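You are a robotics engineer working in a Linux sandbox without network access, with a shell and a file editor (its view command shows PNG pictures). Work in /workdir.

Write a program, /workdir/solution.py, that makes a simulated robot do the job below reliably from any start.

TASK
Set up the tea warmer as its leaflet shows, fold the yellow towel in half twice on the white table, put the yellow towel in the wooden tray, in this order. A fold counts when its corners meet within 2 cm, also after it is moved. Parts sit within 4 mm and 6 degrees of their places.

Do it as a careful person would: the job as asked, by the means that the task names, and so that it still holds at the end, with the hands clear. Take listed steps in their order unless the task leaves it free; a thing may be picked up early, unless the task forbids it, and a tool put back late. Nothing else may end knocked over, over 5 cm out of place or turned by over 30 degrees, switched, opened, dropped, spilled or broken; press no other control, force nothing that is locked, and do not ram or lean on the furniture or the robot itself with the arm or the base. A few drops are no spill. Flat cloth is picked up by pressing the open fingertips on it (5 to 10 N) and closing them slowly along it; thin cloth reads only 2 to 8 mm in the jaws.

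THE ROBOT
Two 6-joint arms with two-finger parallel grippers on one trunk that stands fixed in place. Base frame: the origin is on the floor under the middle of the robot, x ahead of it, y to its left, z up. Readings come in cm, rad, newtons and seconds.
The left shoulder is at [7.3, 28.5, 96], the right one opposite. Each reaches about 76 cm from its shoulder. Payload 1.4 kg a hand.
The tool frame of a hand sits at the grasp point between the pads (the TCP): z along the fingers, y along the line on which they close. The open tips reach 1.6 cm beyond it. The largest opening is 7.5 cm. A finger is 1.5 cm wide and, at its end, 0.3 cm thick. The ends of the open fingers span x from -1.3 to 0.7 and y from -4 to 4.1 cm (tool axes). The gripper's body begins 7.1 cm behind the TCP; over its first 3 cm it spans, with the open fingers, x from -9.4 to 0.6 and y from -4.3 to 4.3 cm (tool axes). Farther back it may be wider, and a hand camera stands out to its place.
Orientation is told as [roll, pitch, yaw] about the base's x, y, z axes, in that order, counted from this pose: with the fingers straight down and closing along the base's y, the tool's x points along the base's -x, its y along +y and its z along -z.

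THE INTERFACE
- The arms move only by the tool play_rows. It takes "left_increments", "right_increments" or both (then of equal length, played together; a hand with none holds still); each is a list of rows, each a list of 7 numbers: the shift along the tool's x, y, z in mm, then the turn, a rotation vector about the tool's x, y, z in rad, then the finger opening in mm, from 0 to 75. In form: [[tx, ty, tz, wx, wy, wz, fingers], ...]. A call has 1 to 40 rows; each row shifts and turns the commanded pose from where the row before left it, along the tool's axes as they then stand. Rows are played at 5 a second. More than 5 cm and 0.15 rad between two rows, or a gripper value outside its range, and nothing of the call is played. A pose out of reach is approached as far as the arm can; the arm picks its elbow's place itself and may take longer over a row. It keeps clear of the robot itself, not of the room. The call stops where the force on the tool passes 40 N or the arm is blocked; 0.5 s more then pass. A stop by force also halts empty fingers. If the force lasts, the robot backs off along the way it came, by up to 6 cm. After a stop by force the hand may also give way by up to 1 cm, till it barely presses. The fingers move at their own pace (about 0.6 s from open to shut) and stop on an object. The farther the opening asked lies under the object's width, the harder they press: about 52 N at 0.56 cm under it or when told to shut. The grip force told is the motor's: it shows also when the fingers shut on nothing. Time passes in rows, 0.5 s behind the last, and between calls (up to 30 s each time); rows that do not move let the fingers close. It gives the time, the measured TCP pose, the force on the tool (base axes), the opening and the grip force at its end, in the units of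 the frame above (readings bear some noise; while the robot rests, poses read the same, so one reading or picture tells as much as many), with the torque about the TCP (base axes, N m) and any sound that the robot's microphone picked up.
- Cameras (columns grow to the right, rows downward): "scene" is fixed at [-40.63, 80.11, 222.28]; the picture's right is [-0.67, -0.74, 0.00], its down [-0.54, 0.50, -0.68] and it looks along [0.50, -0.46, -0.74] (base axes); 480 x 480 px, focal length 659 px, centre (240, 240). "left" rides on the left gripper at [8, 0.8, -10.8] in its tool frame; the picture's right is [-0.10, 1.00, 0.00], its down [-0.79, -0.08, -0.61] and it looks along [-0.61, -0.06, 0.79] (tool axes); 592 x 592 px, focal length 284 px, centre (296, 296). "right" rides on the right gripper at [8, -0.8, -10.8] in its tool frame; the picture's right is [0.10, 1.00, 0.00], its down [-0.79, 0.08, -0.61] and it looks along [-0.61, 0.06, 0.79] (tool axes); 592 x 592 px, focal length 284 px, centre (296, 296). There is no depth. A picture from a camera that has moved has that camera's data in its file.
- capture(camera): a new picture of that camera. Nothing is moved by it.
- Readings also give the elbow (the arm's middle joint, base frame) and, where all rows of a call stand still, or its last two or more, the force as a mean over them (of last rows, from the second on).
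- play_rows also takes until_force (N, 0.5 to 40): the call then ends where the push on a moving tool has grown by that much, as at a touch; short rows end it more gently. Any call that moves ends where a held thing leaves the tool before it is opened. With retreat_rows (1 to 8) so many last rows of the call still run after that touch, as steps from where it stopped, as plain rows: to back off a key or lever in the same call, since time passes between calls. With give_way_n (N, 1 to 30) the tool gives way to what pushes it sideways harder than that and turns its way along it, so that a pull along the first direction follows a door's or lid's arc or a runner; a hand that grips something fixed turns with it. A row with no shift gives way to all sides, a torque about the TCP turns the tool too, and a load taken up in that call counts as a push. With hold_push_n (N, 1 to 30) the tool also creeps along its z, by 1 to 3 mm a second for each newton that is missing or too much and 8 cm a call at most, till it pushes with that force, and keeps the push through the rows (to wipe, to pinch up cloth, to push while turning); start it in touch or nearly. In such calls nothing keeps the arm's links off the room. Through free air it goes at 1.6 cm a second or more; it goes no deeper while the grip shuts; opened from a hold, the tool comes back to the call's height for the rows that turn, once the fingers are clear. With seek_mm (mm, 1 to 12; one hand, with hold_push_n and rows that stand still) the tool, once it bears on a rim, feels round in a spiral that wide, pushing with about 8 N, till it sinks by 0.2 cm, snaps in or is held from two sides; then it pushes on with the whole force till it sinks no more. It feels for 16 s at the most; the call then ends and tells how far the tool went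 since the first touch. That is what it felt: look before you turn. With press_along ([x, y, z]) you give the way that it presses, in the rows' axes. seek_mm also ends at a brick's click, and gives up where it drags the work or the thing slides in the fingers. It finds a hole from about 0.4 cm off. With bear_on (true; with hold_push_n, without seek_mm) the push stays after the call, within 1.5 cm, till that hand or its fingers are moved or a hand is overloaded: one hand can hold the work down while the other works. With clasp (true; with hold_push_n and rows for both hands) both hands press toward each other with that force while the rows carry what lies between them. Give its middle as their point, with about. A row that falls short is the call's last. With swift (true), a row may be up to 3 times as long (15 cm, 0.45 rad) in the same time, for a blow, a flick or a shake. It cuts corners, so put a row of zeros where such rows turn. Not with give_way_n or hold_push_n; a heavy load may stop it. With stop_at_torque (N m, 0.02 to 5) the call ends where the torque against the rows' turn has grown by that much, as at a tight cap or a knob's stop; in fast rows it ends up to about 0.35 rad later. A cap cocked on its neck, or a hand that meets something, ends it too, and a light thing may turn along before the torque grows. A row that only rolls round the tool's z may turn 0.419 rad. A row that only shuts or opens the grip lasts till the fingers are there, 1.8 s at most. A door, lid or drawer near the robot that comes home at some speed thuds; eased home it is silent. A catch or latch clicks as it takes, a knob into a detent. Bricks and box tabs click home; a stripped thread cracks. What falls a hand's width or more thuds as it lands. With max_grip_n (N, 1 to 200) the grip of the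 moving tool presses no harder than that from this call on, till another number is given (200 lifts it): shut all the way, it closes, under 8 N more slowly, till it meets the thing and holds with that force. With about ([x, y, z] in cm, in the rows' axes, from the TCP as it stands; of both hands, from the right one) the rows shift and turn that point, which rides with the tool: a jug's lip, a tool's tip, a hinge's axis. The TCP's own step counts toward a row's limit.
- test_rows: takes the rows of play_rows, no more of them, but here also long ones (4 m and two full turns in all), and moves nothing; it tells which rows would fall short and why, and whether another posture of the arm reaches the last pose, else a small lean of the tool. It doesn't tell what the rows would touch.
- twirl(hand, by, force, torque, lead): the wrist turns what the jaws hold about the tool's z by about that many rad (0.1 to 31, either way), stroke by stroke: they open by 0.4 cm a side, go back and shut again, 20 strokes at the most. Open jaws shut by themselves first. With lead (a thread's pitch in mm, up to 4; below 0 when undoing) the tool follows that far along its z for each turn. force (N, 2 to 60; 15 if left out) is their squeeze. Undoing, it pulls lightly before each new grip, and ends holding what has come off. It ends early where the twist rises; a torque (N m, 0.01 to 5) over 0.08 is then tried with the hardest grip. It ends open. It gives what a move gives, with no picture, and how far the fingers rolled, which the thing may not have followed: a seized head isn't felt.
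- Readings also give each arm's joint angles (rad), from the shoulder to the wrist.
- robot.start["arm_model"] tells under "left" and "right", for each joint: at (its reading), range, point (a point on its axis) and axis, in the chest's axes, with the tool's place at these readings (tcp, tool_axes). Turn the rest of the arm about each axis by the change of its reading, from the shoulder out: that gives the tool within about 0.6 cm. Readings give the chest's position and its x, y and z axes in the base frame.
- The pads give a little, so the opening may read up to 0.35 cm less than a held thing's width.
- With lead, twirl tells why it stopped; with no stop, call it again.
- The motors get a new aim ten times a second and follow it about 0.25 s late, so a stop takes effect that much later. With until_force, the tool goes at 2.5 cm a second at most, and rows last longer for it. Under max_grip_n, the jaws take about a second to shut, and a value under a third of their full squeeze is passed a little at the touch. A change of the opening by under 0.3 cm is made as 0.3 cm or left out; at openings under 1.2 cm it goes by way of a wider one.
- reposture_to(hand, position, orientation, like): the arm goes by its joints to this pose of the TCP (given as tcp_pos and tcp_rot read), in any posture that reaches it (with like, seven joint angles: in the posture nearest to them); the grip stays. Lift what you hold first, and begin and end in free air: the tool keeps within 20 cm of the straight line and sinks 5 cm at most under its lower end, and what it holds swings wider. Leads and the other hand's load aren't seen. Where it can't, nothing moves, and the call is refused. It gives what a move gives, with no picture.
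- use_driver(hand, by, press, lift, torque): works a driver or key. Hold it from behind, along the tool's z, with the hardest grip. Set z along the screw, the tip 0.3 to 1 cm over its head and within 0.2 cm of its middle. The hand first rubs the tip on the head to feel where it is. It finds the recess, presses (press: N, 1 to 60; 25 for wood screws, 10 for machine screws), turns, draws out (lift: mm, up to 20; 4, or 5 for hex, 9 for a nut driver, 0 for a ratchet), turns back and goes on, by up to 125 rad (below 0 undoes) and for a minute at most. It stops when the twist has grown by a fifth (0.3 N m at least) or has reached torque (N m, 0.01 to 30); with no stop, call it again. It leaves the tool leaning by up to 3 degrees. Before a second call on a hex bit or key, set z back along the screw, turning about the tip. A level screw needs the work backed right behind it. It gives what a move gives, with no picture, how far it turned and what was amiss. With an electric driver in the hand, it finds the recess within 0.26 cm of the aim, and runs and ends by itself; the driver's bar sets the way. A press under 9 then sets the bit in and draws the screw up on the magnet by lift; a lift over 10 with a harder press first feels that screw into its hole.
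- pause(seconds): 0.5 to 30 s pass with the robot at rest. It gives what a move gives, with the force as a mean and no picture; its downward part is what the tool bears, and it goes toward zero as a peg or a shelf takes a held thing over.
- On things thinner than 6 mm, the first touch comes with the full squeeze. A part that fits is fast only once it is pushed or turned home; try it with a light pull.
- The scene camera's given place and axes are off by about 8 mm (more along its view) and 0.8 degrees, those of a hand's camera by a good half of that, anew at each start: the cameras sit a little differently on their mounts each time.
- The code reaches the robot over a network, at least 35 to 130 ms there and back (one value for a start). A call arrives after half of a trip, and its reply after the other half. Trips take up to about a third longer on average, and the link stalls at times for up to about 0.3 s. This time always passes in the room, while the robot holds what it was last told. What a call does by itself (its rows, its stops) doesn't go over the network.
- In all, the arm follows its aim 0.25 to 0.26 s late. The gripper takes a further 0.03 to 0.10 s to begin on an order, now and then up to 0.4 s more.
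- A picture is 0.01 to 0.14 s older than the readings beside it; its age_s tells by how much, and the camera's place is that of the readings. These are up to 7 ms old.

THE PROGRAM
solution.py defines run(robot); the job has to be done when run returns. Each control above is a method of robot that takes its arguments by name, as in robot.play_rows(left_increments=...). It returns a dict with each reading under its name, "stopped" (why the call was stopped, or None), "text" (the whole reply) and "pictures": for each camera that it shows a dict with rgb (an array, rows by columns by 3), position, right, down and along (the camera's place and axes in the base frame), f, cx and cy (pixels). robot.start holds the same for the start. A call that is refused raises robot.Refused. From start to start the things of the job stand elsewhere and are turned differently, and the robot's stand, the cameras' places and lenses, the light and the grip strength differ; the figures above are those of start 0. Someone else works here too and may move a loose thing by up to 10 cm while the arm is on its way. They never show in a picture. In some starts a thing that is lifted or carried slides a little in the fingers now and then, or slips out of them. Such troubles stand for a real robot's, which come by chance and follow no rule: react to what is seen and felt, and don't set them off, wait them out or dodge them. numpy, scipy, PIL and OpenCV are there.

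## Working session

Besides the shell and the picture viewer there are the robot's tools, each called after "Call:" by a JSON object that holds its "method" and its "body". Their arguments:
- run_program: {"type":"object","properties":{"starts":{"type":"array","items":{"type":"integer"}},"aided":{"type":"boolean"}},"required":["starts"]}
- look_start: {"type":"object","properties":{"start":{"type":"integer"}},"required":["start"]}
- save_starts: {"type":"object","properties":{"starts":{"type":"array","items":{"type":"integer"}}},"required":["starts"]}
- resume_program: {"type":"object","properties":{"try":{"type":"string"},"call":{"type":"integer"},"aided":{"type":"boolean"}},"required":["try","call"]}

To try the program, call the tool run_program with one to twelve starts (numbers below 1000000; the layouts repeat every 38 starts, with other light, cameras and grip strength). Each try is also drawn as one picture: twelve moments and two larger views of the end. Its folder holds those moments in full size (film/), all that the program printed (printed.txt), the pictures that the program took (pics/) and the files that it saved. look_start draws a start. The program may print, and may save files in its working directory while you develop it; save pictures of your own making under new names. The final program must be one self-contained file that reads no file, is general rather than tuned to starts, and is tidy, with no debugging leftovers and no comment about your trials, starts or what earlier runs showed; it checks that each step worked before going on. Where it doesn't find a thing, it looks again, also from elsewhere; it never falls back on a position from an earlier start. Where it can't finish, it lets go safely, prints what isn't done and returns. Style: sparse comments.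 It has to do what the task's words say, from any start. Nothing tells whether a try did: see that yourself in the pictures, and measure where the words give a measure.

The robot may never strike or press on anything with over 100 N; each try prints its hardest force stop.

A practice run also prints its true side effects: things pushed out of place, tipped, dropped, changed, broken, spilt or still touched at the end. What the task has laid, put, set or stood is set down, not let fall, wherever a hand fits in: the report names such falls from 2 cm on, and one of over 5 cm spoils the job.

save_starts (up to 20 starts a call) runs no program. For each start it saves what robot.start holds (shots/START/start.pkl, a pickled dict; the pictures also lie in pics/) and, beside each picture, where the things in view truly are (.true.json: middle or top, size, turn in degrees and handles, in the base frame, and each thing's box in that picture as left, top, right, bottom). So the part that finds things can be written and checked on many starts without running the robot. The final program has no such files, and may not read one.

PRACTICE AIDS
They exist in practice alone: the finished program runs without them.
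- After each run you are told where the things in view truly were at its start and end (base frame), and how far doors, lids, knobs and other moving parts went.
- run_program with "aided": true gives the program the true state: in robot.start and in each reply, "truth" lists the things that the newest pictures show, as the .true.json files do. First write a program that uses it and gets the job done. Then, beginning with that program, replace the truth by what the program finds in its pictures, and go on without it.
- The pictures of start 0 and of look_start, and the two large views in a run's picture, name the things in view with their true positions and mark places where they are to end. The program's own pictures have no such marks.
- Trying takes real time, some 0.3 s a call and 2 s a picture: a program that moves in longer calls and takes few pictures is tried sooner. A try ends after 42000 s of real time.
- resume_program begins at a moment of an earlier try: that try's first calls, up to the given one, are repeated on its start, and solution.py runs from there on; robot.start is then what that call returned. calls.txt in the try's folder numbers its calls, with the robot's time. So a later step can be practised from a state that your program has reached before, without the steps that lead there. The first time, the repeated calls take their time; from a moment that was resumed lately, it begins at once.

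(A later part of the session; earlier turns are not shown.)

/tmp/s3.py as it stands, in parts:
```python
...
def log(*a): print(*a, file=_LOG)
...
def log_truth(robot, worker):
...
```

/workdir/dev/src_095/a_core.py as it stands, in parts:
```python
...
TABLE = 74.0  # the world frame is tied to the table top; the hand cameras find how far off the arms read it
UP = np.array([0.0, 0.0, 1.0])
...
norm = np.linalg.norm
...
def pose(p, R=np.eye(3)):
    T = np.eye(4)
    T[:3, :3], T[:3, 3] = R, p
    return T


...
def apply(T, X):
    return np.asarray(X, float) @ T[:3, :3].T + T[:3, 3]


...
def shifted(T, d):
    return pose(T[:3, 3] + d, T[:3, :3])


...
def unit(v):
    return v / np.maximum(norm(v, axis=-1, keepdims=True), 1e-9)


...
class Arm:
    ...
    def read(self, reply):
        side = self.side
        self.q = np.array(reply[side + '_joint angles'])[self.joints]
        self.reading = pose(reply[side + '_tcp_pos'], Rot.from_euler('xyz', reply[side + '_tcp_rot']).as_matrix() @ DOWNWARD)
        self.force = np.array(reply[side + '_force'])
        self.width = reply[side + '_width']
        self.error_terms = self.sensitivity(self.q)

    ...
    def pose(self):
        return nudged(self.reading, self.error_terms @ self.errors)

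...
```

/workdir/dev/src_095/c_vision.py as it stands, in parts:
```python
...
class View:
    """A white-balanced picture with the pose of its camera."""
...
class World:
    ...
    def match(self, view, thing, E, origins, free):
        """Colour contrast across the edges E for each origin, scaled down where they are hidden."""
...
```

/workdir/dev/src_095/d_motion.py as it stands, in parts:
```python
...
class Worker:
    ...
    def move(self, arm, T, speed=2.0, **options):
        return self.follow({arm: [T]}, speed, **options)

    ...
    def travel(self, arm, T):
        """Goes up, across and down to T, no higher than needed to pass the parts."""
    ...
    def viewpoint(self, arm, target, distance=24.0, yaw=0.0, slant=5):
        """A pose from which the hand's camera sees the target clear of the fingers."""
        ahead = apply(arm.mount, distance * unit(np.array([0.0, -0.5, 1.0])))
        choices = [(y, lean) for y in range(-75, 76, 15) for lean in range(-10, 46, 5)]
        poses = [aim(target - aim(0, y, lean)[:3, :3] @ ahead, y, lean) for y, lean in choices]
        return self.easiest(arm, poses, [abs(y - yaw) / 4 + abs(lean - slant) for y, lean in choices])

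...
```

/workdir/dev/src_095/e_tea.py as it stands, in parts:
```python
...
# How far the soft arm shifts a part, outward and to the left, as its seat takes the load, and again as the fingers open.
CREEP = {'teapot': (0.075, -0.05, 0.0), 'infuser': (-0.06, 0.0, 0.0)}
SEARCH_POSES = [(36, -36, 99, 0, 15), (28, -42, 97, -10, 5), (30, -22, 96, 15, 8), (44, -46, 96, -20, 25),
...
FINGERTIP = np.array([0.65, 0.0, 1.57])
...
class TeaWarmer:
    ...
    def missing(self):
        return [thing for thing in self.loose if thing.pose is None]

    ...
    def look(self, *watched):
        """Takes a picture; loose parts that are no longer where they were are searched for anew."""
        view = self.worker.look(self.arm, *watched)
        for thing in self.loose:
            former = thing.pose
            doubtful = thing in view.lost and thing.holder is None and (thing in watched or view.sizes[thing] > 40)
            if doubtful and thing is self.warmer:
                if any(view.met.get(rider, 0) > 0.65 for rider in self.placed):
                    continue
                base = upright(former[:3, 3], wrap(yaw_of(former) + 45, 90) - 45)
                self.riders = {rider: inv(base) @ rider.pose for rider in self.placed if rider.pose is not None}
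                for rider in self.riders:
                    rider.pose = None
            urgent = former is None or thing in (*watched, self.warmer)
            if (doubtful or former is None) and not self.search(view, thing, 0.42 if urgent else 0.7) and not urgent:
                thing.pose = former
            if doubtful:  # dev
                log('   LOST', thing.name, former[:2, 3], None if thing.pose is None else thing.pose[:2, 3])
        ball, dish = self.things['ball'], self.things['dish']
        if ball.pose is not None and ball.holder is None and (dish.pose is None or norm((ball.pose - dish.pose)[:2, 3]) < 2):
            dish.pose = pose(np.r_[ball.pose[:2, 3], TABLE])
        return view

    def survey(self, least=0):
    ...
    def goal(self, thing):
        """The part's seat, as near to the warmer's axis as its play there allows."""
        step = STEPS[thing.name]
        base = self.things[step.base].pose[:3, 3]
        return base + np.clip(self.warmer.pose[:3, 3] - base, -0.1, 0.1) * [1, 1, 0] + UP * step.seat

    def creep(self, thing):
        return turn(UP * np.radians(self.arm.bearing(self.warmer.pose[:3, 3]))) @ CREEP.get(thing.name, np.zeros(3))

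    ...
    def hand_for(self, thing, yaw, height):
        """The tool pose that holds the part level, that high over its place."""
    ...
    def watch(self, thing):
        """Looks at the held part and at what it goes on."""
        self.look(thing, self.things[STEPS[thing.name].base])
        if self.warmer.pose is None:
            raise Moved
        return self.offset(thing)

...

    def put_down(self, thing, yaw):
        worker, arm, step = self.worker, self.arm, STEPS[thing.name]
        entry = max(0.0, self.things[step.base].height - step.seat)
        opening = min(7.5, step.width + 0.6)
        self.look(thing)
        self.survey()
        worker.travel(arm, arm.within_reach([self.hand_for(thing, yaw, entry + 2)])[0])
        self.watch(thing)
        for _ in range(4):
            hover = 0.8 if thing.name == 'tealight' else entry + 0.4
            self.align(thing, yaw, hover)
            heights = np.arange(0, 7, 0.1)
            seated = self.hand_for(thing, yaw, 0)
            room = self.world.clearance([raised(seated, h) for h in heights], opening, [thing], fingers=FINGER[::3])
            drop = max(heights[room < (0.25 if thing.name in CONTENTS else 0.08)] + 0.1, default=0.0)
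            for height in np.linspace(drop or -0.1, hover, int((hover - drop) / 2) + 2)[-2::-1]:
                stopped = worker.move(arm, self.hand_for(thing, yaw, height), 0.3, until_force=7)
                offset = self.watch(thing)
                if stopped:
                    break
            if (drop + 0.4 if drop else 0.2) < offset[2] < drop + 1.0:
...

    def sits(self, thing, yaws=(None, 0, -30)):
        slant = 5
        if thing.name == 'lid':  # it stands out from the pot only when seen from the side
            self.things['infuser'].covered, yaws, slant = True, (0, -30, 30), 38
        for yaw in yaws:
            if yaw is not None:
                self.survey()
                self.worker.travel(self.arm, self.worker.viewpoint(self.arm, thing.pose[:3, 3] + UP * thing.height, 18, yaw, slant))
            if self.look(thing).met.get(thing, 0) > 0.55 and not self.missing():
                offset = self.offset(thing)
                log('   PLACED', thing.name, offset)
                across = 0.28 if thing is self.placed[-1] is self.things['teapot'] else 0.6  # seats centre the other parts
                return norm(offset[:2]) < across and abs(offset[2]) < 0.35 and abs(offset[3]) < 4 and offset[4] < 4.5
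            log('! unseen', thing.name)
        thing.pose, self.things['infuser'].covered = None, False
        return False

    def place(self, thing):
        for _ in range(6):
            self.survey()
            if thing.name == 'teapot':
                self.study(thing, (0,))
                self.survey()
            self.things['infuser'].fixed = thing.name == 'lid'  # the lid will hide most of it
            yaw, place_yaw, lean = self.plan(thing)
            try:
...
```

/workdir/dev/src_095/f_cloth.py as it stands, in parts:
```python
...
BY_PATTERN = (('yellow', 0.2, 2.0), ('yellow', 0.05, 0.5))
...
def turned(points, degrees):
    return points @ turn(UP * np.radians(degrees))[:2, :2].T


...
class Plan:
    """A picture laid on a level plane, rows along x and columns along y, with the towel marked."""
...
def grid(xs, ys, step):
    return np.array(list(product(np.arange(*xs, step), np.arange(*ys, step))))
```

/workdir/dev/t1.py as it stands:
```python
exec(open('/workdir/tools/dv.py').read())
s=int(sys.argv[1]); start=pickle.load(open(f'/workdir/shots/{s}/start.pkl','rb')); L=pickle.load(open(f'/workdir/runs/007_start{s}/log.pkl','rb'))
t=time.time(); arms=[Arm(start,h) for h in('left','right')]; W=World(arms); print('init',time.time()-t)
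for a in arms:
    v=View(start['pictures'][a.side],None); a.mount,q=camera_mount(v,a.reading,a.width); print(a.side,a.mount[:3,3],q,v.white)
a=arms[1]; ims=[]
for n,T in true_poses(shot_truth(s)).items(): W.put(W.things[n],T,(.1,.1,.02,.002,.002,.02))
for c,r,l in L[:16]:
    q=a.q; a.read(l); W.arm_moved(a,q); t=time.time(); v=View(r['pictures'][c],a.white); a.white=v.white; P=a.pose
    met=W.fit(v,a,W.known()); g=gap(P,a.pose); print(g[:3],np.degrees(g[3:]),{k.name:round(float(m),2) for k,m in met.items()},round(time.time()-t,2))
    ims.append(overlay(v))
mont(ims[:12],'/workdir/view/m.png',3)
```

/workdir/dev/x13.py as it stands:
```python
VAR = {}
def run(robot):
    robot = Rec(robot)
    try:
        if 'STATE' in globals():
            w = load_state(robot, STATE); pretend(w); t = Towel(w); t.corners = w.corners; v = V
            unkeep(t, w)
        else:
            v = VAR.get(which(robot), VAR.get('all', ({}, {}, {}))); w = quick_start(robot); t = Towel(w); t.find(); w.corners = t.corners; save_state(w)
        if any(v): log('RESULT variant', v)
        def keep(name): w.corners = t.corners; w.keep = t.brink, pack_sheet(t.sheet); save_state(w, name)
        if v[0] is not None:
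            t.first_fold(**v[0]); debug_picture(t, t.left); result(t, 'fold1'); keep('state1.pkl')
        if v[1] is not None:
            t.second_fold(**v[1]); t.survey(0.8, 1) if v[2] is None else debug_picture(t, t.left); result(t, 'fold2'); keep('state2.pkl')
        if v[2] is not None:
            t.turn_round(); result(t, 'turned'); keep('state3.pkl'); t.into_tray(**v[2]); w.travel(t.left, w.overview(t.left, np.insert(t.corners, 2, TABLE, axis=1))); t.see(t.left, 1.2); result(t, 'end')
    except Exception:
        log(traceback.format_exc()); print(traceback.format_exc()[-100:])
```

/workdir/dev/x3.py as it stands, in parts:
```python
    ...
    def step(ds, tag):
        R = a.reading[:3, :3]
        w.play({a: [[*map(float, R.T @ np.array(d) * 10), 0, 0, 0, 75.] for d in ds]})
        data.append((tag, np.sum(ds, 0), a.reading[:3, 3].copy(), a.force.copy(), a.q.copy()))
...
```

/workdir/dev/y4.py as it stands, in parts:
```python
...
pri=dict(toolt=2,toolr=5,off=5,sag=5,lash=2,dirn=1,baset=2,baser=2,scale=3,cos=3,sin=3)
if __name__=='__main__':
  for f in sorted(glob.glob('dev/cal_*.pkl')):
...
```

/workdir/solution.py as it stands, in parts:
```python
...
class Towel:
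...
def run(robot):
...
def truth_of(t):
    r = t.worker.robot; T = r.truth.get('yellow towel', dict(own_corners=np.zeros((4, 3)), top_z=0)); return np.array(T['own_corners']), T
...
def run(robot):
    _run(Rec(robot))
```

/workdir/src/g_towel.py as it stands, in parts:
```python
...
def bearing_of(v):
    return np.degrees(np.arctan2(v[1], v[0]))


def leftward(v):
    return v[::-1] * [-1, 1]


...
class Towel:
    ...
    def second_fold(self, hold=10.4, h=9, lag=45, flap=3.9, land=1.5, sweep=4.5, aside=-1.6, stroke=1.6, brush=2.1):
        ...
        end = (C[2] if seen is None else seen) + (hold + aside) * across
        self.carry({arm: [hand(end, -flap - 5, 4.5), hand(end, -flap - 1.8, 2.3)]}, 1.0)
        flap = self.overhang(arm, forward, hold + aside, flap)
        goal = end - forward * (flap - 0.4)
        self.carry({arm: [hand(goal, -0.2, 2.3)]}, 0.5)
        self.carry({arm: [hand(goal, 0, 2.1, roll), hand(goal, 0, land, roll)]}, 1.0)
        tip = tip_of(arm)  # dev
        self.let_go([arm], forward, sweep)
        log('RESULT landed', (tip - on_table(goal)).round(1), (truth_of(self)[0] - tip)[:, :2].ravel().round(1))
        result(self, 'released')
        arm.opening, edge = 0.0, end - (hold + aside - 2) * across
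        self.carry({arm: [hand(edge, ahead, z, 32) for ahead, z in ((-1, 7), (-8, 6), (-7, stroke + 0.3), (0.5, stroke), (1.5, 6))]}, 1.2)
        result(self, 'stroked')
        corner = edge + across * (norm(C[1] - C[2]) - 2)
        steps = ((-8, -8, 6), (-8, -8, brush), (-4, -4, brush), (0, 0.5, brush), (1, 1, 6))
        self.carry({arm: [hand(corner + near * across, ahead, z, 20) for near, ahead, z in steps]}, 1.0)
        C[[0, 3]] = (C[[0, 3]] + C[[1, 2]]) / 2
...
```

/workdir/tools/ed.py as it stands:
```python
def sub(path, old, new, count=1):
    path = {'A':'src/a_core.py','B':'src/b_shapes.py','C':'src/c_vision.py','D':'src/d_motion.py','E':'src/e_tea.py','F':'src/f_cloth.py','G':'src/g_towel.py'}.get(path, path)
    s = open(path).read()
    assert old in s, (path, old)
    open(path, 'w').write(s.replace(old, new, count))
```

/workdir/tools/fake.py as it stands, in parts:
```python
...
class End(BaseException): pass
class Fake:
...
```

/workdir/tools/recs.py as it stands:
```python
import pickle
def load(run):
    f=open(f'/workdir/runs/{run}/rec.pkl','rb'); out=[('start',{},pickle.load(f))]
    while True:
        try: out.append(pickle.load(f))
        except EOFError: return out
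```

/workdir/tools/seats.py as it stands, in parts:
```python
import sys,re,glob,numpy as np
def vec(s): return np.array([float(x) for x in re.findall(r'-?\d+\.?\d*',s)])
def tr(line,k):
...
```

View /workdir/view/m.png

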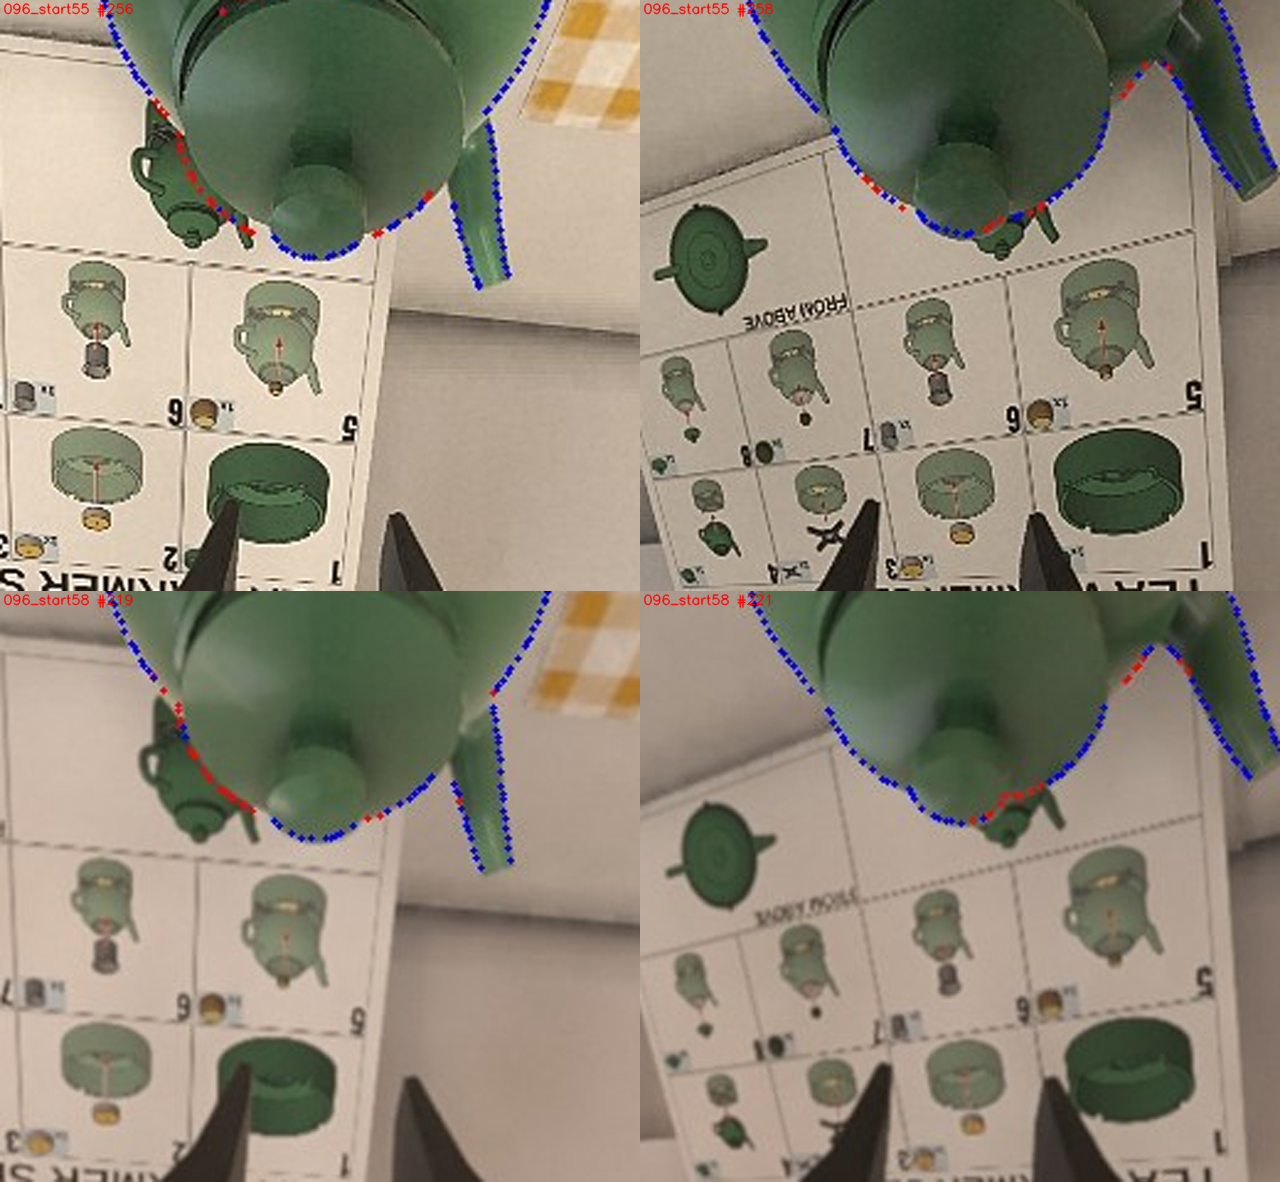

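```bash
cd /workdir && python - <<'E'
import sys; sys.path.insert(0,'tools')
from ed import sub
sub('E',"'infuser': (-0.06, 0.0, 0.0)}","'infuser': (-0.025, 0.0, 0.0), 'lid': (0.035, 0.0, 0.0)}")
sub('E',"""            doubtful = thing in view.lost and thing.holder is None and (thing in watched or view.sizes[thing] > 40)
""","""            doubtful = (thing in view.lost and thing.holder is None and former[2, 3] < TABLE + 3
                        and (thing in watched or view.sizes[thing] > 40))
""")
sub('E',"""        return base + np.clip(self.warmer.pose[:3, 3] - base, -0.1, 0.1) * [1, 1, 0] + UP * step.seat
""","""        miss = (self.warmer.pose[:3, 3] - base) * [1, 1, 0]
        return base + unit(miss) * min(norm(miss), 0.14) + UP * step.seat
""")
sub('E',"""    def put_down(self, thing, yaw):
""","""    def centre_infuser(self, lid, yaw):
        \"\"\"The infuser has some play in the pot; the half inserted lid draws it toward the middle.\"\"\"
        infuser, play = self.things['infuser'], 0.33
        for _ in range(3):
            miss = self.offset(infuser)[:3] * [1, 1, 0]
            if norm(miss) < 0.17:
                return
            self.worker.move(self.arm, self.hand_for(lid, yaw, 0.35), 0.3, until_force=7)
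            if self.watch(lid)[2] < 0.65:
                shift = (self.goal(infuser) - self.goal(lid) + 2 * self.creep(lid) - play * unit(miss)) * [1, 1, 0]
                self.worker.move(self.arm, shifted(self.hand_for(lid, yaw, self.offset(lid)[2]), shift), 0.2)
                self.watch(lid)
                drawn = max(0.0, (infuser.pose - lid.place)[:3, 3] @ unit(miss) - play)
                infuser.pose = shifted(infuser.pose, -drawn * unit(miss))
                log('   drawn', miss[:2], round(drawn, 2), self.offset(lid)); log_truth(self.worker.robot, self.worker)
                self.worker.move(self.arm, self.hand_for(lid, yaw, self.offset(lid)[2]), 0.2)
                log('   back', self.watch(lid))

    def put_down(self, thing, yaw):
""")
sub('E',"""            heights = np.arange(0, 7, 0.1)
""","""            if thing.name == 'lid':
                self.centre_infuser(thing, yaw)
            heights = np.arange(0, 7, 0.1)
""")
s=open('src/e_tea.py').read()
a=s.index('    def sits('); b=s.index('    def place(')
s=s[:a]+'''    def sits(self, thing, yaws=(None, 0, -30)):
        """Whether any of the views shows the part in its place; if none shows it at all, it counts as lost."""
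        slant, seen = 5, False
        if thing.name == 'lid':  # it stands out from the pot only when seen from the side
            self.things['infuser'].covered, yaws, slant = True, (30, 0, -30, 50), 38
        fresh = thing is self.placed[-1] and thing.name in ('grate', 'teapot')  # seats centre the other parts
        for yaw in yaws:
            if yaw is not None:
                self.survey()
                self.worker.travel(self.arm, self.worker.viewpoint(self.arm, thing.pose[:3, 3] + UP * thing.height, 18, yaw, slant))
            if self.look(thing).met.get(thing, 0) > 0.55 and not self.missing():
                offset, seen = abs(self.offset(thing)), True
                log('   PLACED', thing.name, self.offset(thing))
                if norm(offset[:2]) < (0.28 if fresh else 0.6) and offset[2] < 0.35 and offset[3] < (4 if fresh else 12) and offset[4] < 5.5:
                    return True
            else:  # dev
                log('! unseen', thing.name)
        self.things['infuser'].covered = False
        if not seen:
            thing.pose = None
        return False

'''+s[b:]
open('src/e_tea.py','w').write(s)
E
grep -n "log('   back'" src/e_tea.py
```

```text
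249:                log('   back', self.watch(lid))
```

```bash
cd /workdir && python - <<'E'
import sys; sys.path.insert(0,'tools')
from ed import sub
sub('E',"""                log('   back', self.watch(lid))
""","""                self.watch(lid)
                log('   back', self.offset(lid))
""")
sub('E',"""        fresh = thing is self.placed[-1] and thing.name in ('grate', 'teapot')  # seats centre the other parts
""","""        across = 0.28 if thing is self.placed[-1] is self.things['teapot'] else 0.6  # seats centre the other parts
        askew = 4 if thing is self.placed[-1] else 12  # under the pot, the warmer's notches hardly show
""")
sub('E',"if norm(offset[:2]) < (0.28 if fresh else 0.6) and offset[2] < 0.35 and offset[3] < (4 if fresh else 12) and offset[4] < 5.5:","if norm(offset[:2]) < across and offset[2] < 0.35 and offset[3] < askew and offset[4] < 5.5:")
E
grep -hE "^RESULT" runs/096_start58/dev.txt | grep -vE "located|fed|miss" | tail -22 | sed 's/^RESULT //; s/  */ /g' | cut -c1-170; ls runs/096_start58 | head -3; ls runs/096_start58/pics | tail -32 | tr '\n' ' '
```

```text
 318 in tip [0.17 1.19] c0 [1.7 2.3] c3 [0.4 3.9] 3.59
 320 shut tip [0.08 2.85] c0 [1.7 3.5] c3 [0.2 4.1] 0.25
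far corner 15 [ 0.48 -1.78] [-0.2 0.22]
overhang 3.9 4.3 [ 1.65 -0.25] 5 0.77 back 6.6
landed [ 0.1 -0.2 1.5] [ 8.9 -4.6 8.3 -3.4 8.9 -4. 9.3 -4. ]
released # 333 0-3 [-0.4 -0.6 0.3] 1-2 [-0.6 0.6] flap [ 0.5 -0.6] max 1.5 top 3.7
stroked # 335 0-3 [-0.4 -0.6 0.3] 1-2 [-0.6 0.6] flap [ 0.5 -0.6] max 1.5 top 3.7
folded [15.3 18.2]
fold2 # 339 0-3 [-0.3 -0.6 0.3] 1-2 [-0.6 0.6] flap [ 0.55 -0.6 ] max 1.6 top 2.6
slid -60 # 349 0-3 [-0.7 0. 0.3] 1-2 [0.3 0.8] flap [-0.3 -0.7] max 1.5 top 2.6
slid -32 # 358 0-3 [-1.2 0.7 0.2] 1-2 [0.6 0.7] flap [-0.8 -0.3] max 1.9 top 2.5
slid -13 # 367 0-3 [-0.9 0.9 0.2] 1-2 [0.7 0.6] flap [-0.8 -0.15] max 1.7 top 2.4
turned # 367 0-3 [-0.9 0.9 0.2] 1-2 [0.7 0.6] flap [-0.8 -0.15] max 1.7 top 2.4
touched 0.2 [ 0.01 -0.05 -0.63] [-1.5 1.2 2.4]
under [ 0.52 -1.77 -0.62] [-0.8 0.6 1.4]
taken 0.3
taken # 380 0-3 [-0.9 0.9 0.2] 1-2 [0.7 0.5] flap [-0.8 -0.1] max 1.7 top 3.5
on rim # 382 0-3 [-0.9 0.7 0.7] 1-2 [0.9 0.2] flap [-0.9 0.05] max 2.0 top 6.7
inside # 384 0-3 [-0.7 0.7 0.2] 1-2 [ 1. -0.2] flap [-1.05 0.35] max 2.2 top 5.9
tail [2.1 1.7 1.8 1.6] [1.3 0.6 0.7 1.1]
in tray 0.68 0.0
end # 391 0-3 [-0.6 0.5 0.2] 1-2 [ 1. -0.1] flap [-1. 0.1] max 2.0 top 2.8
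calls.txt
dev.txt
film
379_left.json 379_left.png 381_left.json 381_left.png 389_left.json 389_left.png 392_left.json 392_left.png 399_left.json 399_left.png 402_left.json 402_left.png 408_left.json 408_left.png 411_left.json 411_left.png 413_left.json 413_left.png 420_left.json 420_left.png 427_left.json 427_left.png 429_left.json 429_left.png 432_left.json 432_left.png 435_left.json 435_left.png 437_left.json 437_left.png 439_right.json 439_right.png 
```

```bash
cd /workdir && cat tools/fake.py /tmp/t1.py; ls runs/096_start58 | grep -vE "^(ov|plan)_" | tr '\n' ' '; sed -n 1,43p dev/rec.py | cut -c1-220
```

```text
"""Offline replay of a recorded try through the code in src (exec this; then Fake(run))."""
import sys,glob,os,cv2,numpy as np,pickle
sys.path.insert(0,'/workdir/tools')
from recs import load
os.makedirs('/tmp/fake',exist_ok=True); os.chdir('/tmp/fake')
for _f in sorted(glob.glob('/workdir/src/*.py'))+['/workdir/dev/rec.py','/workdir/dev/lab.py','/workdir/dev/x13.py']: exec(compile(open(_f).read(),_f,'exec'))
class End(BaseException): pass
class Fake:
    class Refused(Exception): pass
    def __init__(s,run,upto=10**9):
        s.rec=load(run); s.start=s.rec[0][2]; s.i=0; s.upto=upto
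        files=sorted(glob.glob(f'/workdir/runs/{run}/pics/*.png')); caps=[i for i,r in enumerate(s.rec) if r[0]=='capture']; s.files=dict(zip(caps,files[-len(caps):]))
    def __getattr__(s,name):
        def call(**k):
            s.i+=1
            if s.i>min(s.upto,len(s.rec)-1) or s.rec[s.i][0]!=name: raise End((s.i,name))
            r=s.rec[s.i][2]
            if name=='capture': r['pictures'][k['camera']]['rgb']=cv2.imread(s.files[s.i])[...,::-1].copy()
            return r
        return call
exec(open('/workdir/tools/fake.py').read())
import sys
r=Rec(Fake(sys.argv[1])); w=Worker(r); tea=TeaWarmer(w)
try:
    for a in w.arms: w.calibrate(a)
    w.park(w.left); tea.set_up()
except End as e: print('end',e)
except Failed as e: print(e)
calls.txt dev.txt film film.png pics printed.txt rec.pkl solution.py state0.pkl state1.pkl state2.pkl state3.pkl 

# ======== development wrapper ========
import pickle, time, traceback
np.set_printoptions(precision=2, suppress=True, linewidth=220)
_LOG = open('dev.txt', 'w', buffering=1)
def log(*a): print(*a, file=_LOG)
def _strip(r):
    r = dict(r)
    if 'pictures' in r: r['pictures'] = {c: {k: v for k, v in p.items() if k != 'rgb'} for c, p in r['pictures'].items()}
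    return r
class Rec:
    def __init__(s, robot):
        s.r = robot; s.start = robot.start; s.Refused = robot.Refused; s.n = 0; s.truth = {}
        s.f = open('rec.pkl', 'wb'); pickle.dump(robot.start, s.f); s.note(robot.start)
    def note(s, r):
        s.seen = [t['name'] for t in r.get('truth') or []]
        for t in r.get('truth') or []: s.truth[t['name']] = t
    def __getattr__(s, name):
        def call(**k):
            t = time.time(); s.n += 1
            r = getattr(s.r, name)(**k); s.note(r)
            pickle.dump((name, k, _strip(r)), s.f); s.f.flush()
            if name == 'play_rows':
                o = {a: b for a, b in k.items() if 'incre' not in a and a != 'press_along'}
                for h in ('left', 'right'):
                    if h + '_increments' in k:
                        log(f'  #{s.n} t{r["clock"]:.0f} {h[0]} n{len(k[h+"_increments"])}', np.array(r[h + '_tcp_pos']), np.degrees(r[h + '_tcp_rot']).round(0), 'F', r[h + '_force'], 'w', r[h + '_width'], r[h + '_finger
            else: log(f'  #{s.n}', name, k, f'{time.time()-t:.1f}s')
            return r
        return call
_NAMES={'green tea warmer':'warmer','tealight':'tealight','cross grate':'grate','green teapot':'teapot','ginger piece':'ginger','steel infuser':'infuser','blooming tea ball':'ball','green teapot lid':'lid'}
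def _overlay(view):
    im = view.rgb[:400].copy()
    for th, E in view.edges_before.items():
        if th.pose is None: continue
        T = th.place; u, n, a = image_normals(view, apply(T, E[:, :3]), E[:, 3:6] @ T[:3, :3].T)
        e, b = edge_offsets(view.image, u, n, E[:, 6:], np.full(len(E), 3.)); ok = (b > .04) & (abs(e) < .6 + 1.5 * np.hypot(.35, .025 * norm(a, axis=1)))
        for q, k in zip(u, ok): cv2.circle(im, (int(q[0]), int(q[1])), 1, (0, 0, 255) if k else (255, 0, 0), -1)
    return im
def debug_look(worker, arm, view):
    log('     met', ' '.join(f'{t.name[:5]}:{m:.2f}/{len(view.edges.get(t, []))}' for t, m in view.met.items()), 'lost' if view.lost else '', [t.name for t in view.lost] or '')
    cv2.imwrite(f'ov_{worker.robot.n:03d}.jpg', _overlay(view)[..., ::-1], [1, 88])
```

```bash
cd /workdir && mkdir -p dev/oh && cat > tools/replay_oh.py <<'E'
import sys,glob,os,cv2,numpy as np,pickle
sys.path.insert(0,'/workdir/tools')
from recs import load
run_=sys.argv[1]; os.makedirs('/tmp/fake/'+run_,exist_ok=True); os.chdir('/tmp/fake/'+run_)
src=open('/workdir/tools/fake.py').read(); 
exec(open(f'/workdir/runs/{run_}/solution.py').read())
exec(src[src.index('class End'):])
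cv2.imwrite=lambda *a,**k:None
debug_look=lambda *a:None
OUT={}
_oh=Towel.overhang; _see=Towel.see; _plan=Towel.plan
def plan(self,arm,view,*a):
    p=_plan(self,arm,view,*a); self.last=p,view; return p
def oh(self,arm,forward,hold,guess):
    r=_oh(self,arm,forward,hold,guess); p,v=self.last
    pk=lambda p:dict(seen=p.seen,cloth=p.cloth,yellow=p.yellow.astype(np.float16))
    OUT.update(sheet=dict(origin=self.sheet.origin,outline=self.sheet.outline,plan=pk(self.sheet.plan)),plan=pk(p),rgb=v.rgb,white=v.white,pose=v.pose,f=v.f,centre=v.centre,arm=arm.pose,mount=arm.mount,forward=forward,hold=hold,guess=guess,beyond=r,truth=truth_of(self)[0],C=self.corners)
    pickle.dump(OUT,open(f'/workdir/dev/oh/{run_}.pkl','wb')); print(run_,round(r,2)); raise End()
Towel.overhang=oh; Towel.plan=plan
try: run(Fake(run_))
except End as e:
    if not OUT: print(run_,'end',e)
E
(for d in runs/092_* runs/093_* runs/096_*; do grep -q "RESULT overhang" $d/dev.txt && basename $d; done | OMP_NUM_THREADS=1 OPENBLAS_NUM_THREADS=1 timeout 570 xargs -P2 -n1 python tools/replay_oh.py) 2>&1 | tr '\n' ';'
```

```text
092_start0 4.62;092_start10 2.62;092_start11 4.44;092_start12 4.75;092_start13 4.15;092_start21 4.26;092_start32 4.43;092_start4 4.45;093_start39 4.27;093_start40 5.08;093_start41 4.33;093_start43 4.3;093_start47 4.41;093_start53 4.23;093_start54 4.36;093_start61 4.09;093_start69 2.59;093_start72 4.4;096_start45 3.28;096_start56 4.69;
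```

```bash
cd /workdir && (for s in 57 58 60 62 65 66 67 68 71; do echo 096_start$s; done | OMP_NUM_THREADS=1 OPENBLAS_NUM_THREADS=1 timeout 570 xargs -P2 -n1 python tools/replay_oh.py) 2>&1 | tr '\n' ';'
cat > /tmp/oh.py <<'E'
import glob,pickle,re,numpy as np,cv2,os
os.makedirs('/tmp/fake',exist_ok=True); os.chdir('/tmp/fake')
for _f in sorted(glob.glob('/workdir/src/*.py'))+['/workdir/dev/rec.py']: exec(compile(open(_f).read(),_f,'exec'))
def mk(d):
    p=Plan.__new__(Plan); p.__dict__.update(d); p.yellow=p.yellow.astype(np.float32); return p
D=[]
for f in sorted(glob.glob('/workdir/dev/oh/*.pkl')):
    d=pickle.load(open(f,'rb')); d['name']=n=f.split('/')[-1][:-4]
    L=open(f'/workdir/runs/{n}/dev.txt').read()
    v=lambda s:np.array([float(x) for x in re.findall(r'-?\d+\.?\d*',s)])
    l=[x for x in L.split('\n') if x.startswith('RESULT landed')][0]; l=v(l); d['landed']=l[:3]; d['rel']=l[3:].reshape(4,2)
    l=[x for x in L.split('\n') if x.startswith('RESULT fold2')][0]; d['flap']=v(l[l.index('flap'):])[:2]
    d['tip']=apply(d['arm'],FINGERTIP); d['plan']=mk(d['plan']); d['sheet']['plan']=mk(d['sheet']['plan'])
    view=View.__new__(View); view.rgb=d['rgb']; view.f=d['f']; view.centre=d['centre']; view.pose=d['pose']; view.image=cv2.GaussianBlur(d['rgb'].astype(np.float32),(0,0),.7)/d['white'].astype(np.float32); d['view']=view
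    D.append(d)
E
cat > /tmp/oh1.py <<'E'
exec(open('/tmp/oh.py').read())
ims=[]
for d in D:
    T=d['truth']; tip=d['tip']
    print(d['name'],'est %.2f'%d['beyond'],'true now',((T[[0,3],:2]-tip[:2])@d['forward']).round(1),'z',(T[[0,3],2]-74).round(1),'final',(d['rel'][[0,3]]@d['forward']).round(1),'base',(d['rel'][[1,2]]@d['forward']).round(1),'landed',d['landed'],'flap',d['flap'])
    ims.append(cv2.putText(d['rgb'][100:400,100:500,::-1].copy(),d['name'],(3,13),0,.5,(0,0,255),1,16))
cv2.imwrite('/workdir/view/m.png',np.vstack([np.hstack(ims[i:i+3]) for i in (18,21,24)]))
E
python /tmp/oh1.py
```

```text
096_start57 4.86;096_start58 4.3;096_start62 2.64;096_start60 4.2;096_start66 4.38;096_start65 4.22;096_start67 4.55;096_start68 4.56;096_start71 4.36;092_start0 est 4.62 true now [-2.4 -0.6] z [4.  4.4] final [3.7 3.4] base [3.8 4.5] landed [-0.  -0.1  1.6] flap [-0.2  0.6]
092_start10 est 2.62 true now [-0.9  0.1] z [4.3 3.9] final [2.8 2.2] base [1.7 2.4] landed [-0.  -0.1  1.3] flap [-0.7  -0.35]
092_start11 est 4.44 true now [-1.3  0.9] z [4. 4.] final [4.1 3.7] base [3.4 4.1] landed [ 0.2 -0.3  1.8] flap [-0.55 -0.05]
092_start12 est 4.75 true now [-1.8  0.2] z [4.2 4.5] final [4.3 4. ] base [4.1 4.7] landed [-0.  -0.1  1.6] flap [-0.5   0.35]
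092_start13 est 4.15 true now [-2.1  1.1] z [4.1 3.9] final [3.6 3.2] base [3.6 4.2] landed [ 0.3 -0.2  1.8] flap [-0.5   0.45]
092_start21 est 4.26 true now [-2.6 -0.4] z [3.1 4.7] final [4.1 4. ] base [3.7 4.1] landed [-0.1 -0.2  1.6] flap [-0.25 -0.15]
092_start32 est 4.43 true now [-1.6 -0.1] z [4.6 4.2] final [4.1 3.6] base [3.8 4.4] landed [ 0.1 -0.3  1.6] flap [-0.2   0.25]
092_start4 est 4.45 true now [-2.9  0.2] z [3.2 4.5] final [4.1 4. ] base [4.3 4.8] landed [ 0.1 -0.1  1.6] flap [0.  0.5]
093_start39 est 4.27 true now [-3.3 -2. ] z [0.9 4.9] final [4.2 4.1] base [3.8 4.3] landed [ 0.  -0.2  1.5] flap [ 0.4  -0.05]
093_start40 est 5.08 true now [-2.3  1.8] z [3.4 3.7] final [4.3 3.9] base [4.5 5.4] landed [ 0.1 -0.1  1.8] flap [-0.05  0.85]
093_start41 est 4.33 true now [-1.5 -0.6] z [4.5 4.6] final [3.9 3.9] base [4.  4.4] landed [ 0.  -0.1  1.5] flap [-0.2  0.3]
093_start43 est 4.30 true now [0.2 1.3] z [4.4 4. ] final [3.1 3.1] base [3.6 4.3] landed [ 0.  -0.3  1.5] flap [0.3 0.8]
093_start47 est 4.41 true now [-2.1 -0.3] z [4.  4.5] final [4.  3.5] base [3.7 4.3] landed [ 0.  -0.3  1.5] flap [-0.1   0.25]
093_start53 est 4.23 true now [-4.5  2.4] z [1.7 2.8] final [3.1 2.5] base [3.6 4.2] landed [-0.  -0.1  1.7] flap [-0.25  1.1 ]
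093_start54 est 4.36 true now [-2.5 -1.3] z [4.  4.5] final [4.1 4.1] base [3.9 4.4] landed [ 0.  -0.2  1.6] flap [-0.3   0.05]
093_start61 est 4.09 true now [-1.5  0.4] z [4.3 4.3] final [3.9 3.8] base [3.2 4. ] landed [ 0.1 -0.1  1.6] flap [ 0.05 -0.25]
093_start69 est 2.59 true now [1.  1.5] z [3.5 3. ] final [3.  2.2] base [1.9 2.5] landed [ 0.  -0.2  1.6] flap [-0.6 -0.4]
093_start72 est 4.40 true now [-0.7  0.6] z [4.5 4.4] final [4.1 4.1] base [3.9 4.6] landed [ 0.3 -0.2  1.7] flap [-0.25  0.1 ]
096_start45 est 3.28 true now [0.4 1.1] z [3.5 2.8] final [2.  1.9] base [2.2 2.8] landed [-0.  -0.2  1.5] flap [0.25 0.55]
096_start56 est 4.69 true now [0.1 1.5] z [4.7 4.1] final [3.9 3.7] base [3.8 4.5] landed [-0.1 -0.3  1.6] flap [0.3  0.35]
096_start57 est 4.86 true now [-3.6  0.9] z [2.7 4.2] final [4.1 3.6] base [3.9 4.8] landed [-0.1 -0.1  1.5] flap [0.45 0.5 ]
096_start58 est 4.30 true now [-0.8  0.4] z [4.5 4. ] final [4.5 3.9] base [3.3 3.9] landed [ 0.1 -0.2  1.5] flap [ 0.55 -0.6 ]
096_start60 est 4.20 true now [-0.5  0.8] z [4.5 3.6] final [4.6 3.8] base [3.6 4.2] landed [0.1 0.1 1.7] flap [ 0.1 -0.3]
096_start62 est 2.64 true now [0.5 1.6] z [3.6 2.4] final [2.3 2. ] base [1.9 2.5] landed [-0.1 -0.1  1.5] flap [0.15 0.  ]
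096_start65 est 4.22 true now [0.6 1.5] z [4.6 3.3] final [2.9 2.3] base [2.8 3.4] landed [ 0.3 -0.5  1.9] flap [0.35 0.5 ]
096_start66 est 4.38 true now [-0.2  0.9] z [4.5 4.2] final [3.2 3.2] base [3.4 3.9] landed [ 0.1 -0.4  1.8] flap [1.1  0.45]
096_start67 est 4.55 true now [-0.2  0.7] z [4.6 4.2] final [3.7 3.5] base [3.4 4.1] landed [ 0.  -0.3  1.5] flap [0.   0.15]
096_start68 est 4.56 true now [-3.3  1.4] z [2.5 4. ] final [3.7 3.2] base [3.6 4.2] landed [ 0.1 -0.2  1.7] flap [0.1  0.45]
096_start71 est 4.36 true now [0.  1.4] z [4.8 3.6] final [4.  3.3] base [3.5 4.1] landed [ 0.2 -0.2  1.8] flap [0.45 0.15]
```

View /workdir/view/m.png

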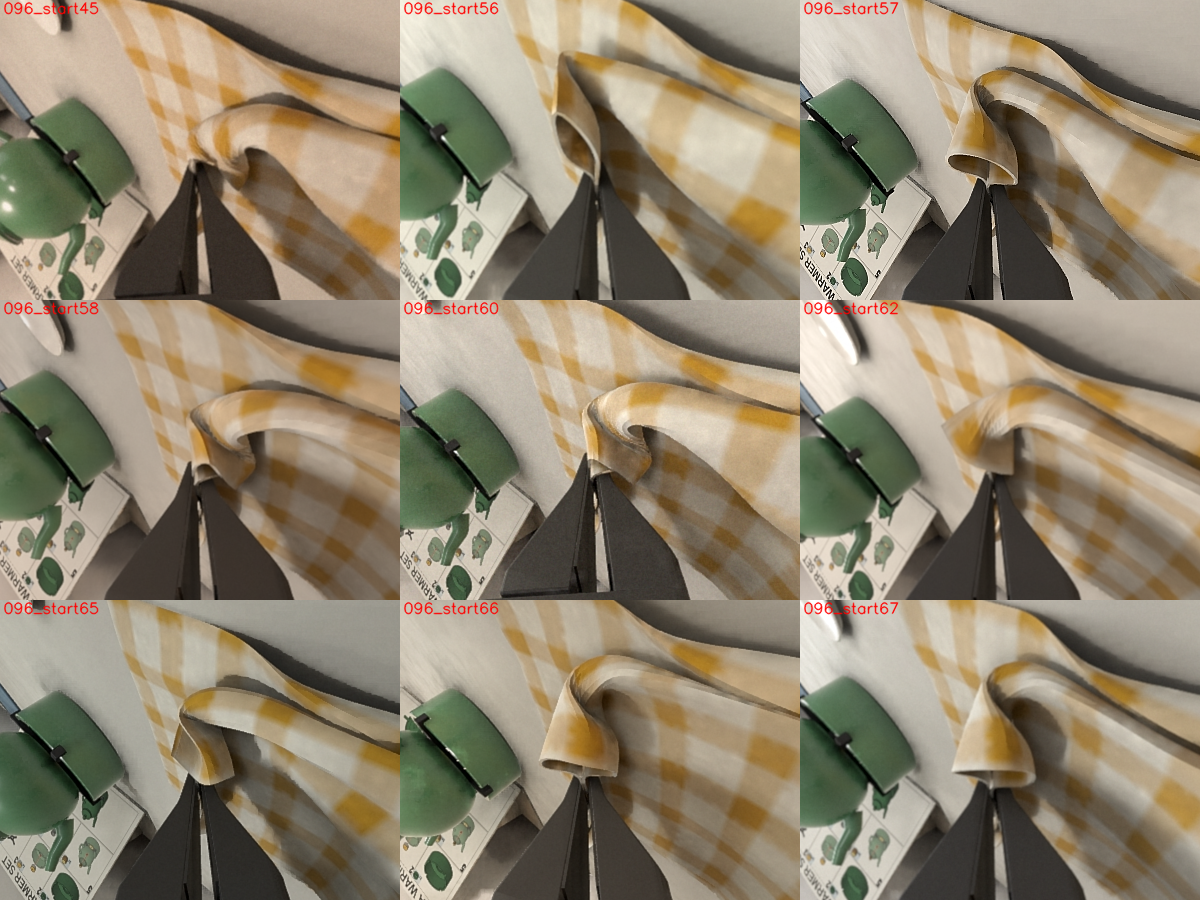

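```bash
cd /workdir && cat > /tmp/oh2.py <<'E'
exec(open('/tmp/oh.py').read())
fin=np.array([(d['rel'][[0,3]]@d['forward']).mean() for d in D])
def est(d,dx=0,patch=((-2,5),(-3.5,3.5)),px=0,stages=BY_PATTERN,plan=None,guess=3.9):
    S=d['sheet']; C=S['outline']; tip=d['tip'][:2]; fw=d['forward']; back=(tip-apply(d['arm'],d['mount'][:3,3])[:2])@fw
    left=unit(C[0]+C[3]); point=C[0]+(d['hold']+px)*unit(C[3]-C[0])-(back+guess)*left; angle=bearing_of(fw)-bearing_of(left)
    place,tw,lk=S['plan'].match(plan or d['plan'],S['origin']+point,grid(*patch,.25),tip-back*fw+(dx-px)*leftward(fw),angle,stages)
    return (place+turned(C[0]-point,angle)-tip)@fw,lk,(place-tip)@leftward(fw)+px,tw-angle
def rep(tag,**k):
    R=np.array([est(d,**k) for d in D]); e=R[:,0]-fin
    print(tag,'bias %.2f sd %.2f max %.2f lk %.2f/%.2f x %.2f+-%.2f'%(e.mean(),e.std(),abs(e-e.mean()).max(),R[:,1].mean(),R[:,1].min(),R[:,2].mean(),R[:,2].std())); return R
if __name__=='__main__':
    print('const sd',fin.std().round(2), fin.mean().round(2))
    rep('now')
    for dx in (1.7,-1.7):
        for px in (0,-2,-4,2):
            rep(f'dx {dx} px {px}',dx=dx,px=px)
E
timeout 560 python /tmp/oh2.py
```

```text
const sd 0.64 3.53
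now bias 0.68 sd 0.44 max 0.93 lk 0.64/0.47 x 0.08+-1.38
dx 1.7 px 0 bias 0.65 sd 0.65 max 2.91 lk 0.63/0.35 x 1.71+-0.50
dx 1.7 px -2 bias 0.48 sd 0.29 max 0.67 lk 0.77/0.34 x 1.65+-0.29
dx 1.7 px -4 bias 0.42 sd 0.34 max 1.01 lk 0.82/0.46 x 1.53+-0.27
dx 1.7 px 2 bias 0.69 sd 0.38 max 0.79 lk 0.63/0.41 x 1.83+-0.43
dx -1.7 px 0 bias 0.79 sd 0.41 max 0.83 lk 0.60/0.43 x -1.45+-0.43
dx -1.7 px -2 bias 0.58 sd 0.36 max 0.76 lk 0.63/0.37 x -1.57+-0.51
dx -1.7 px -4 bias 0.53 sd 0.64 max 2.86 lk 0.66/0.39 x -1.70+-0.38
dx -1.7 px 2 bias 0.86 sd 0.48 max 0.93 lk 0.57/0.42 x -1.76+-0.38
```

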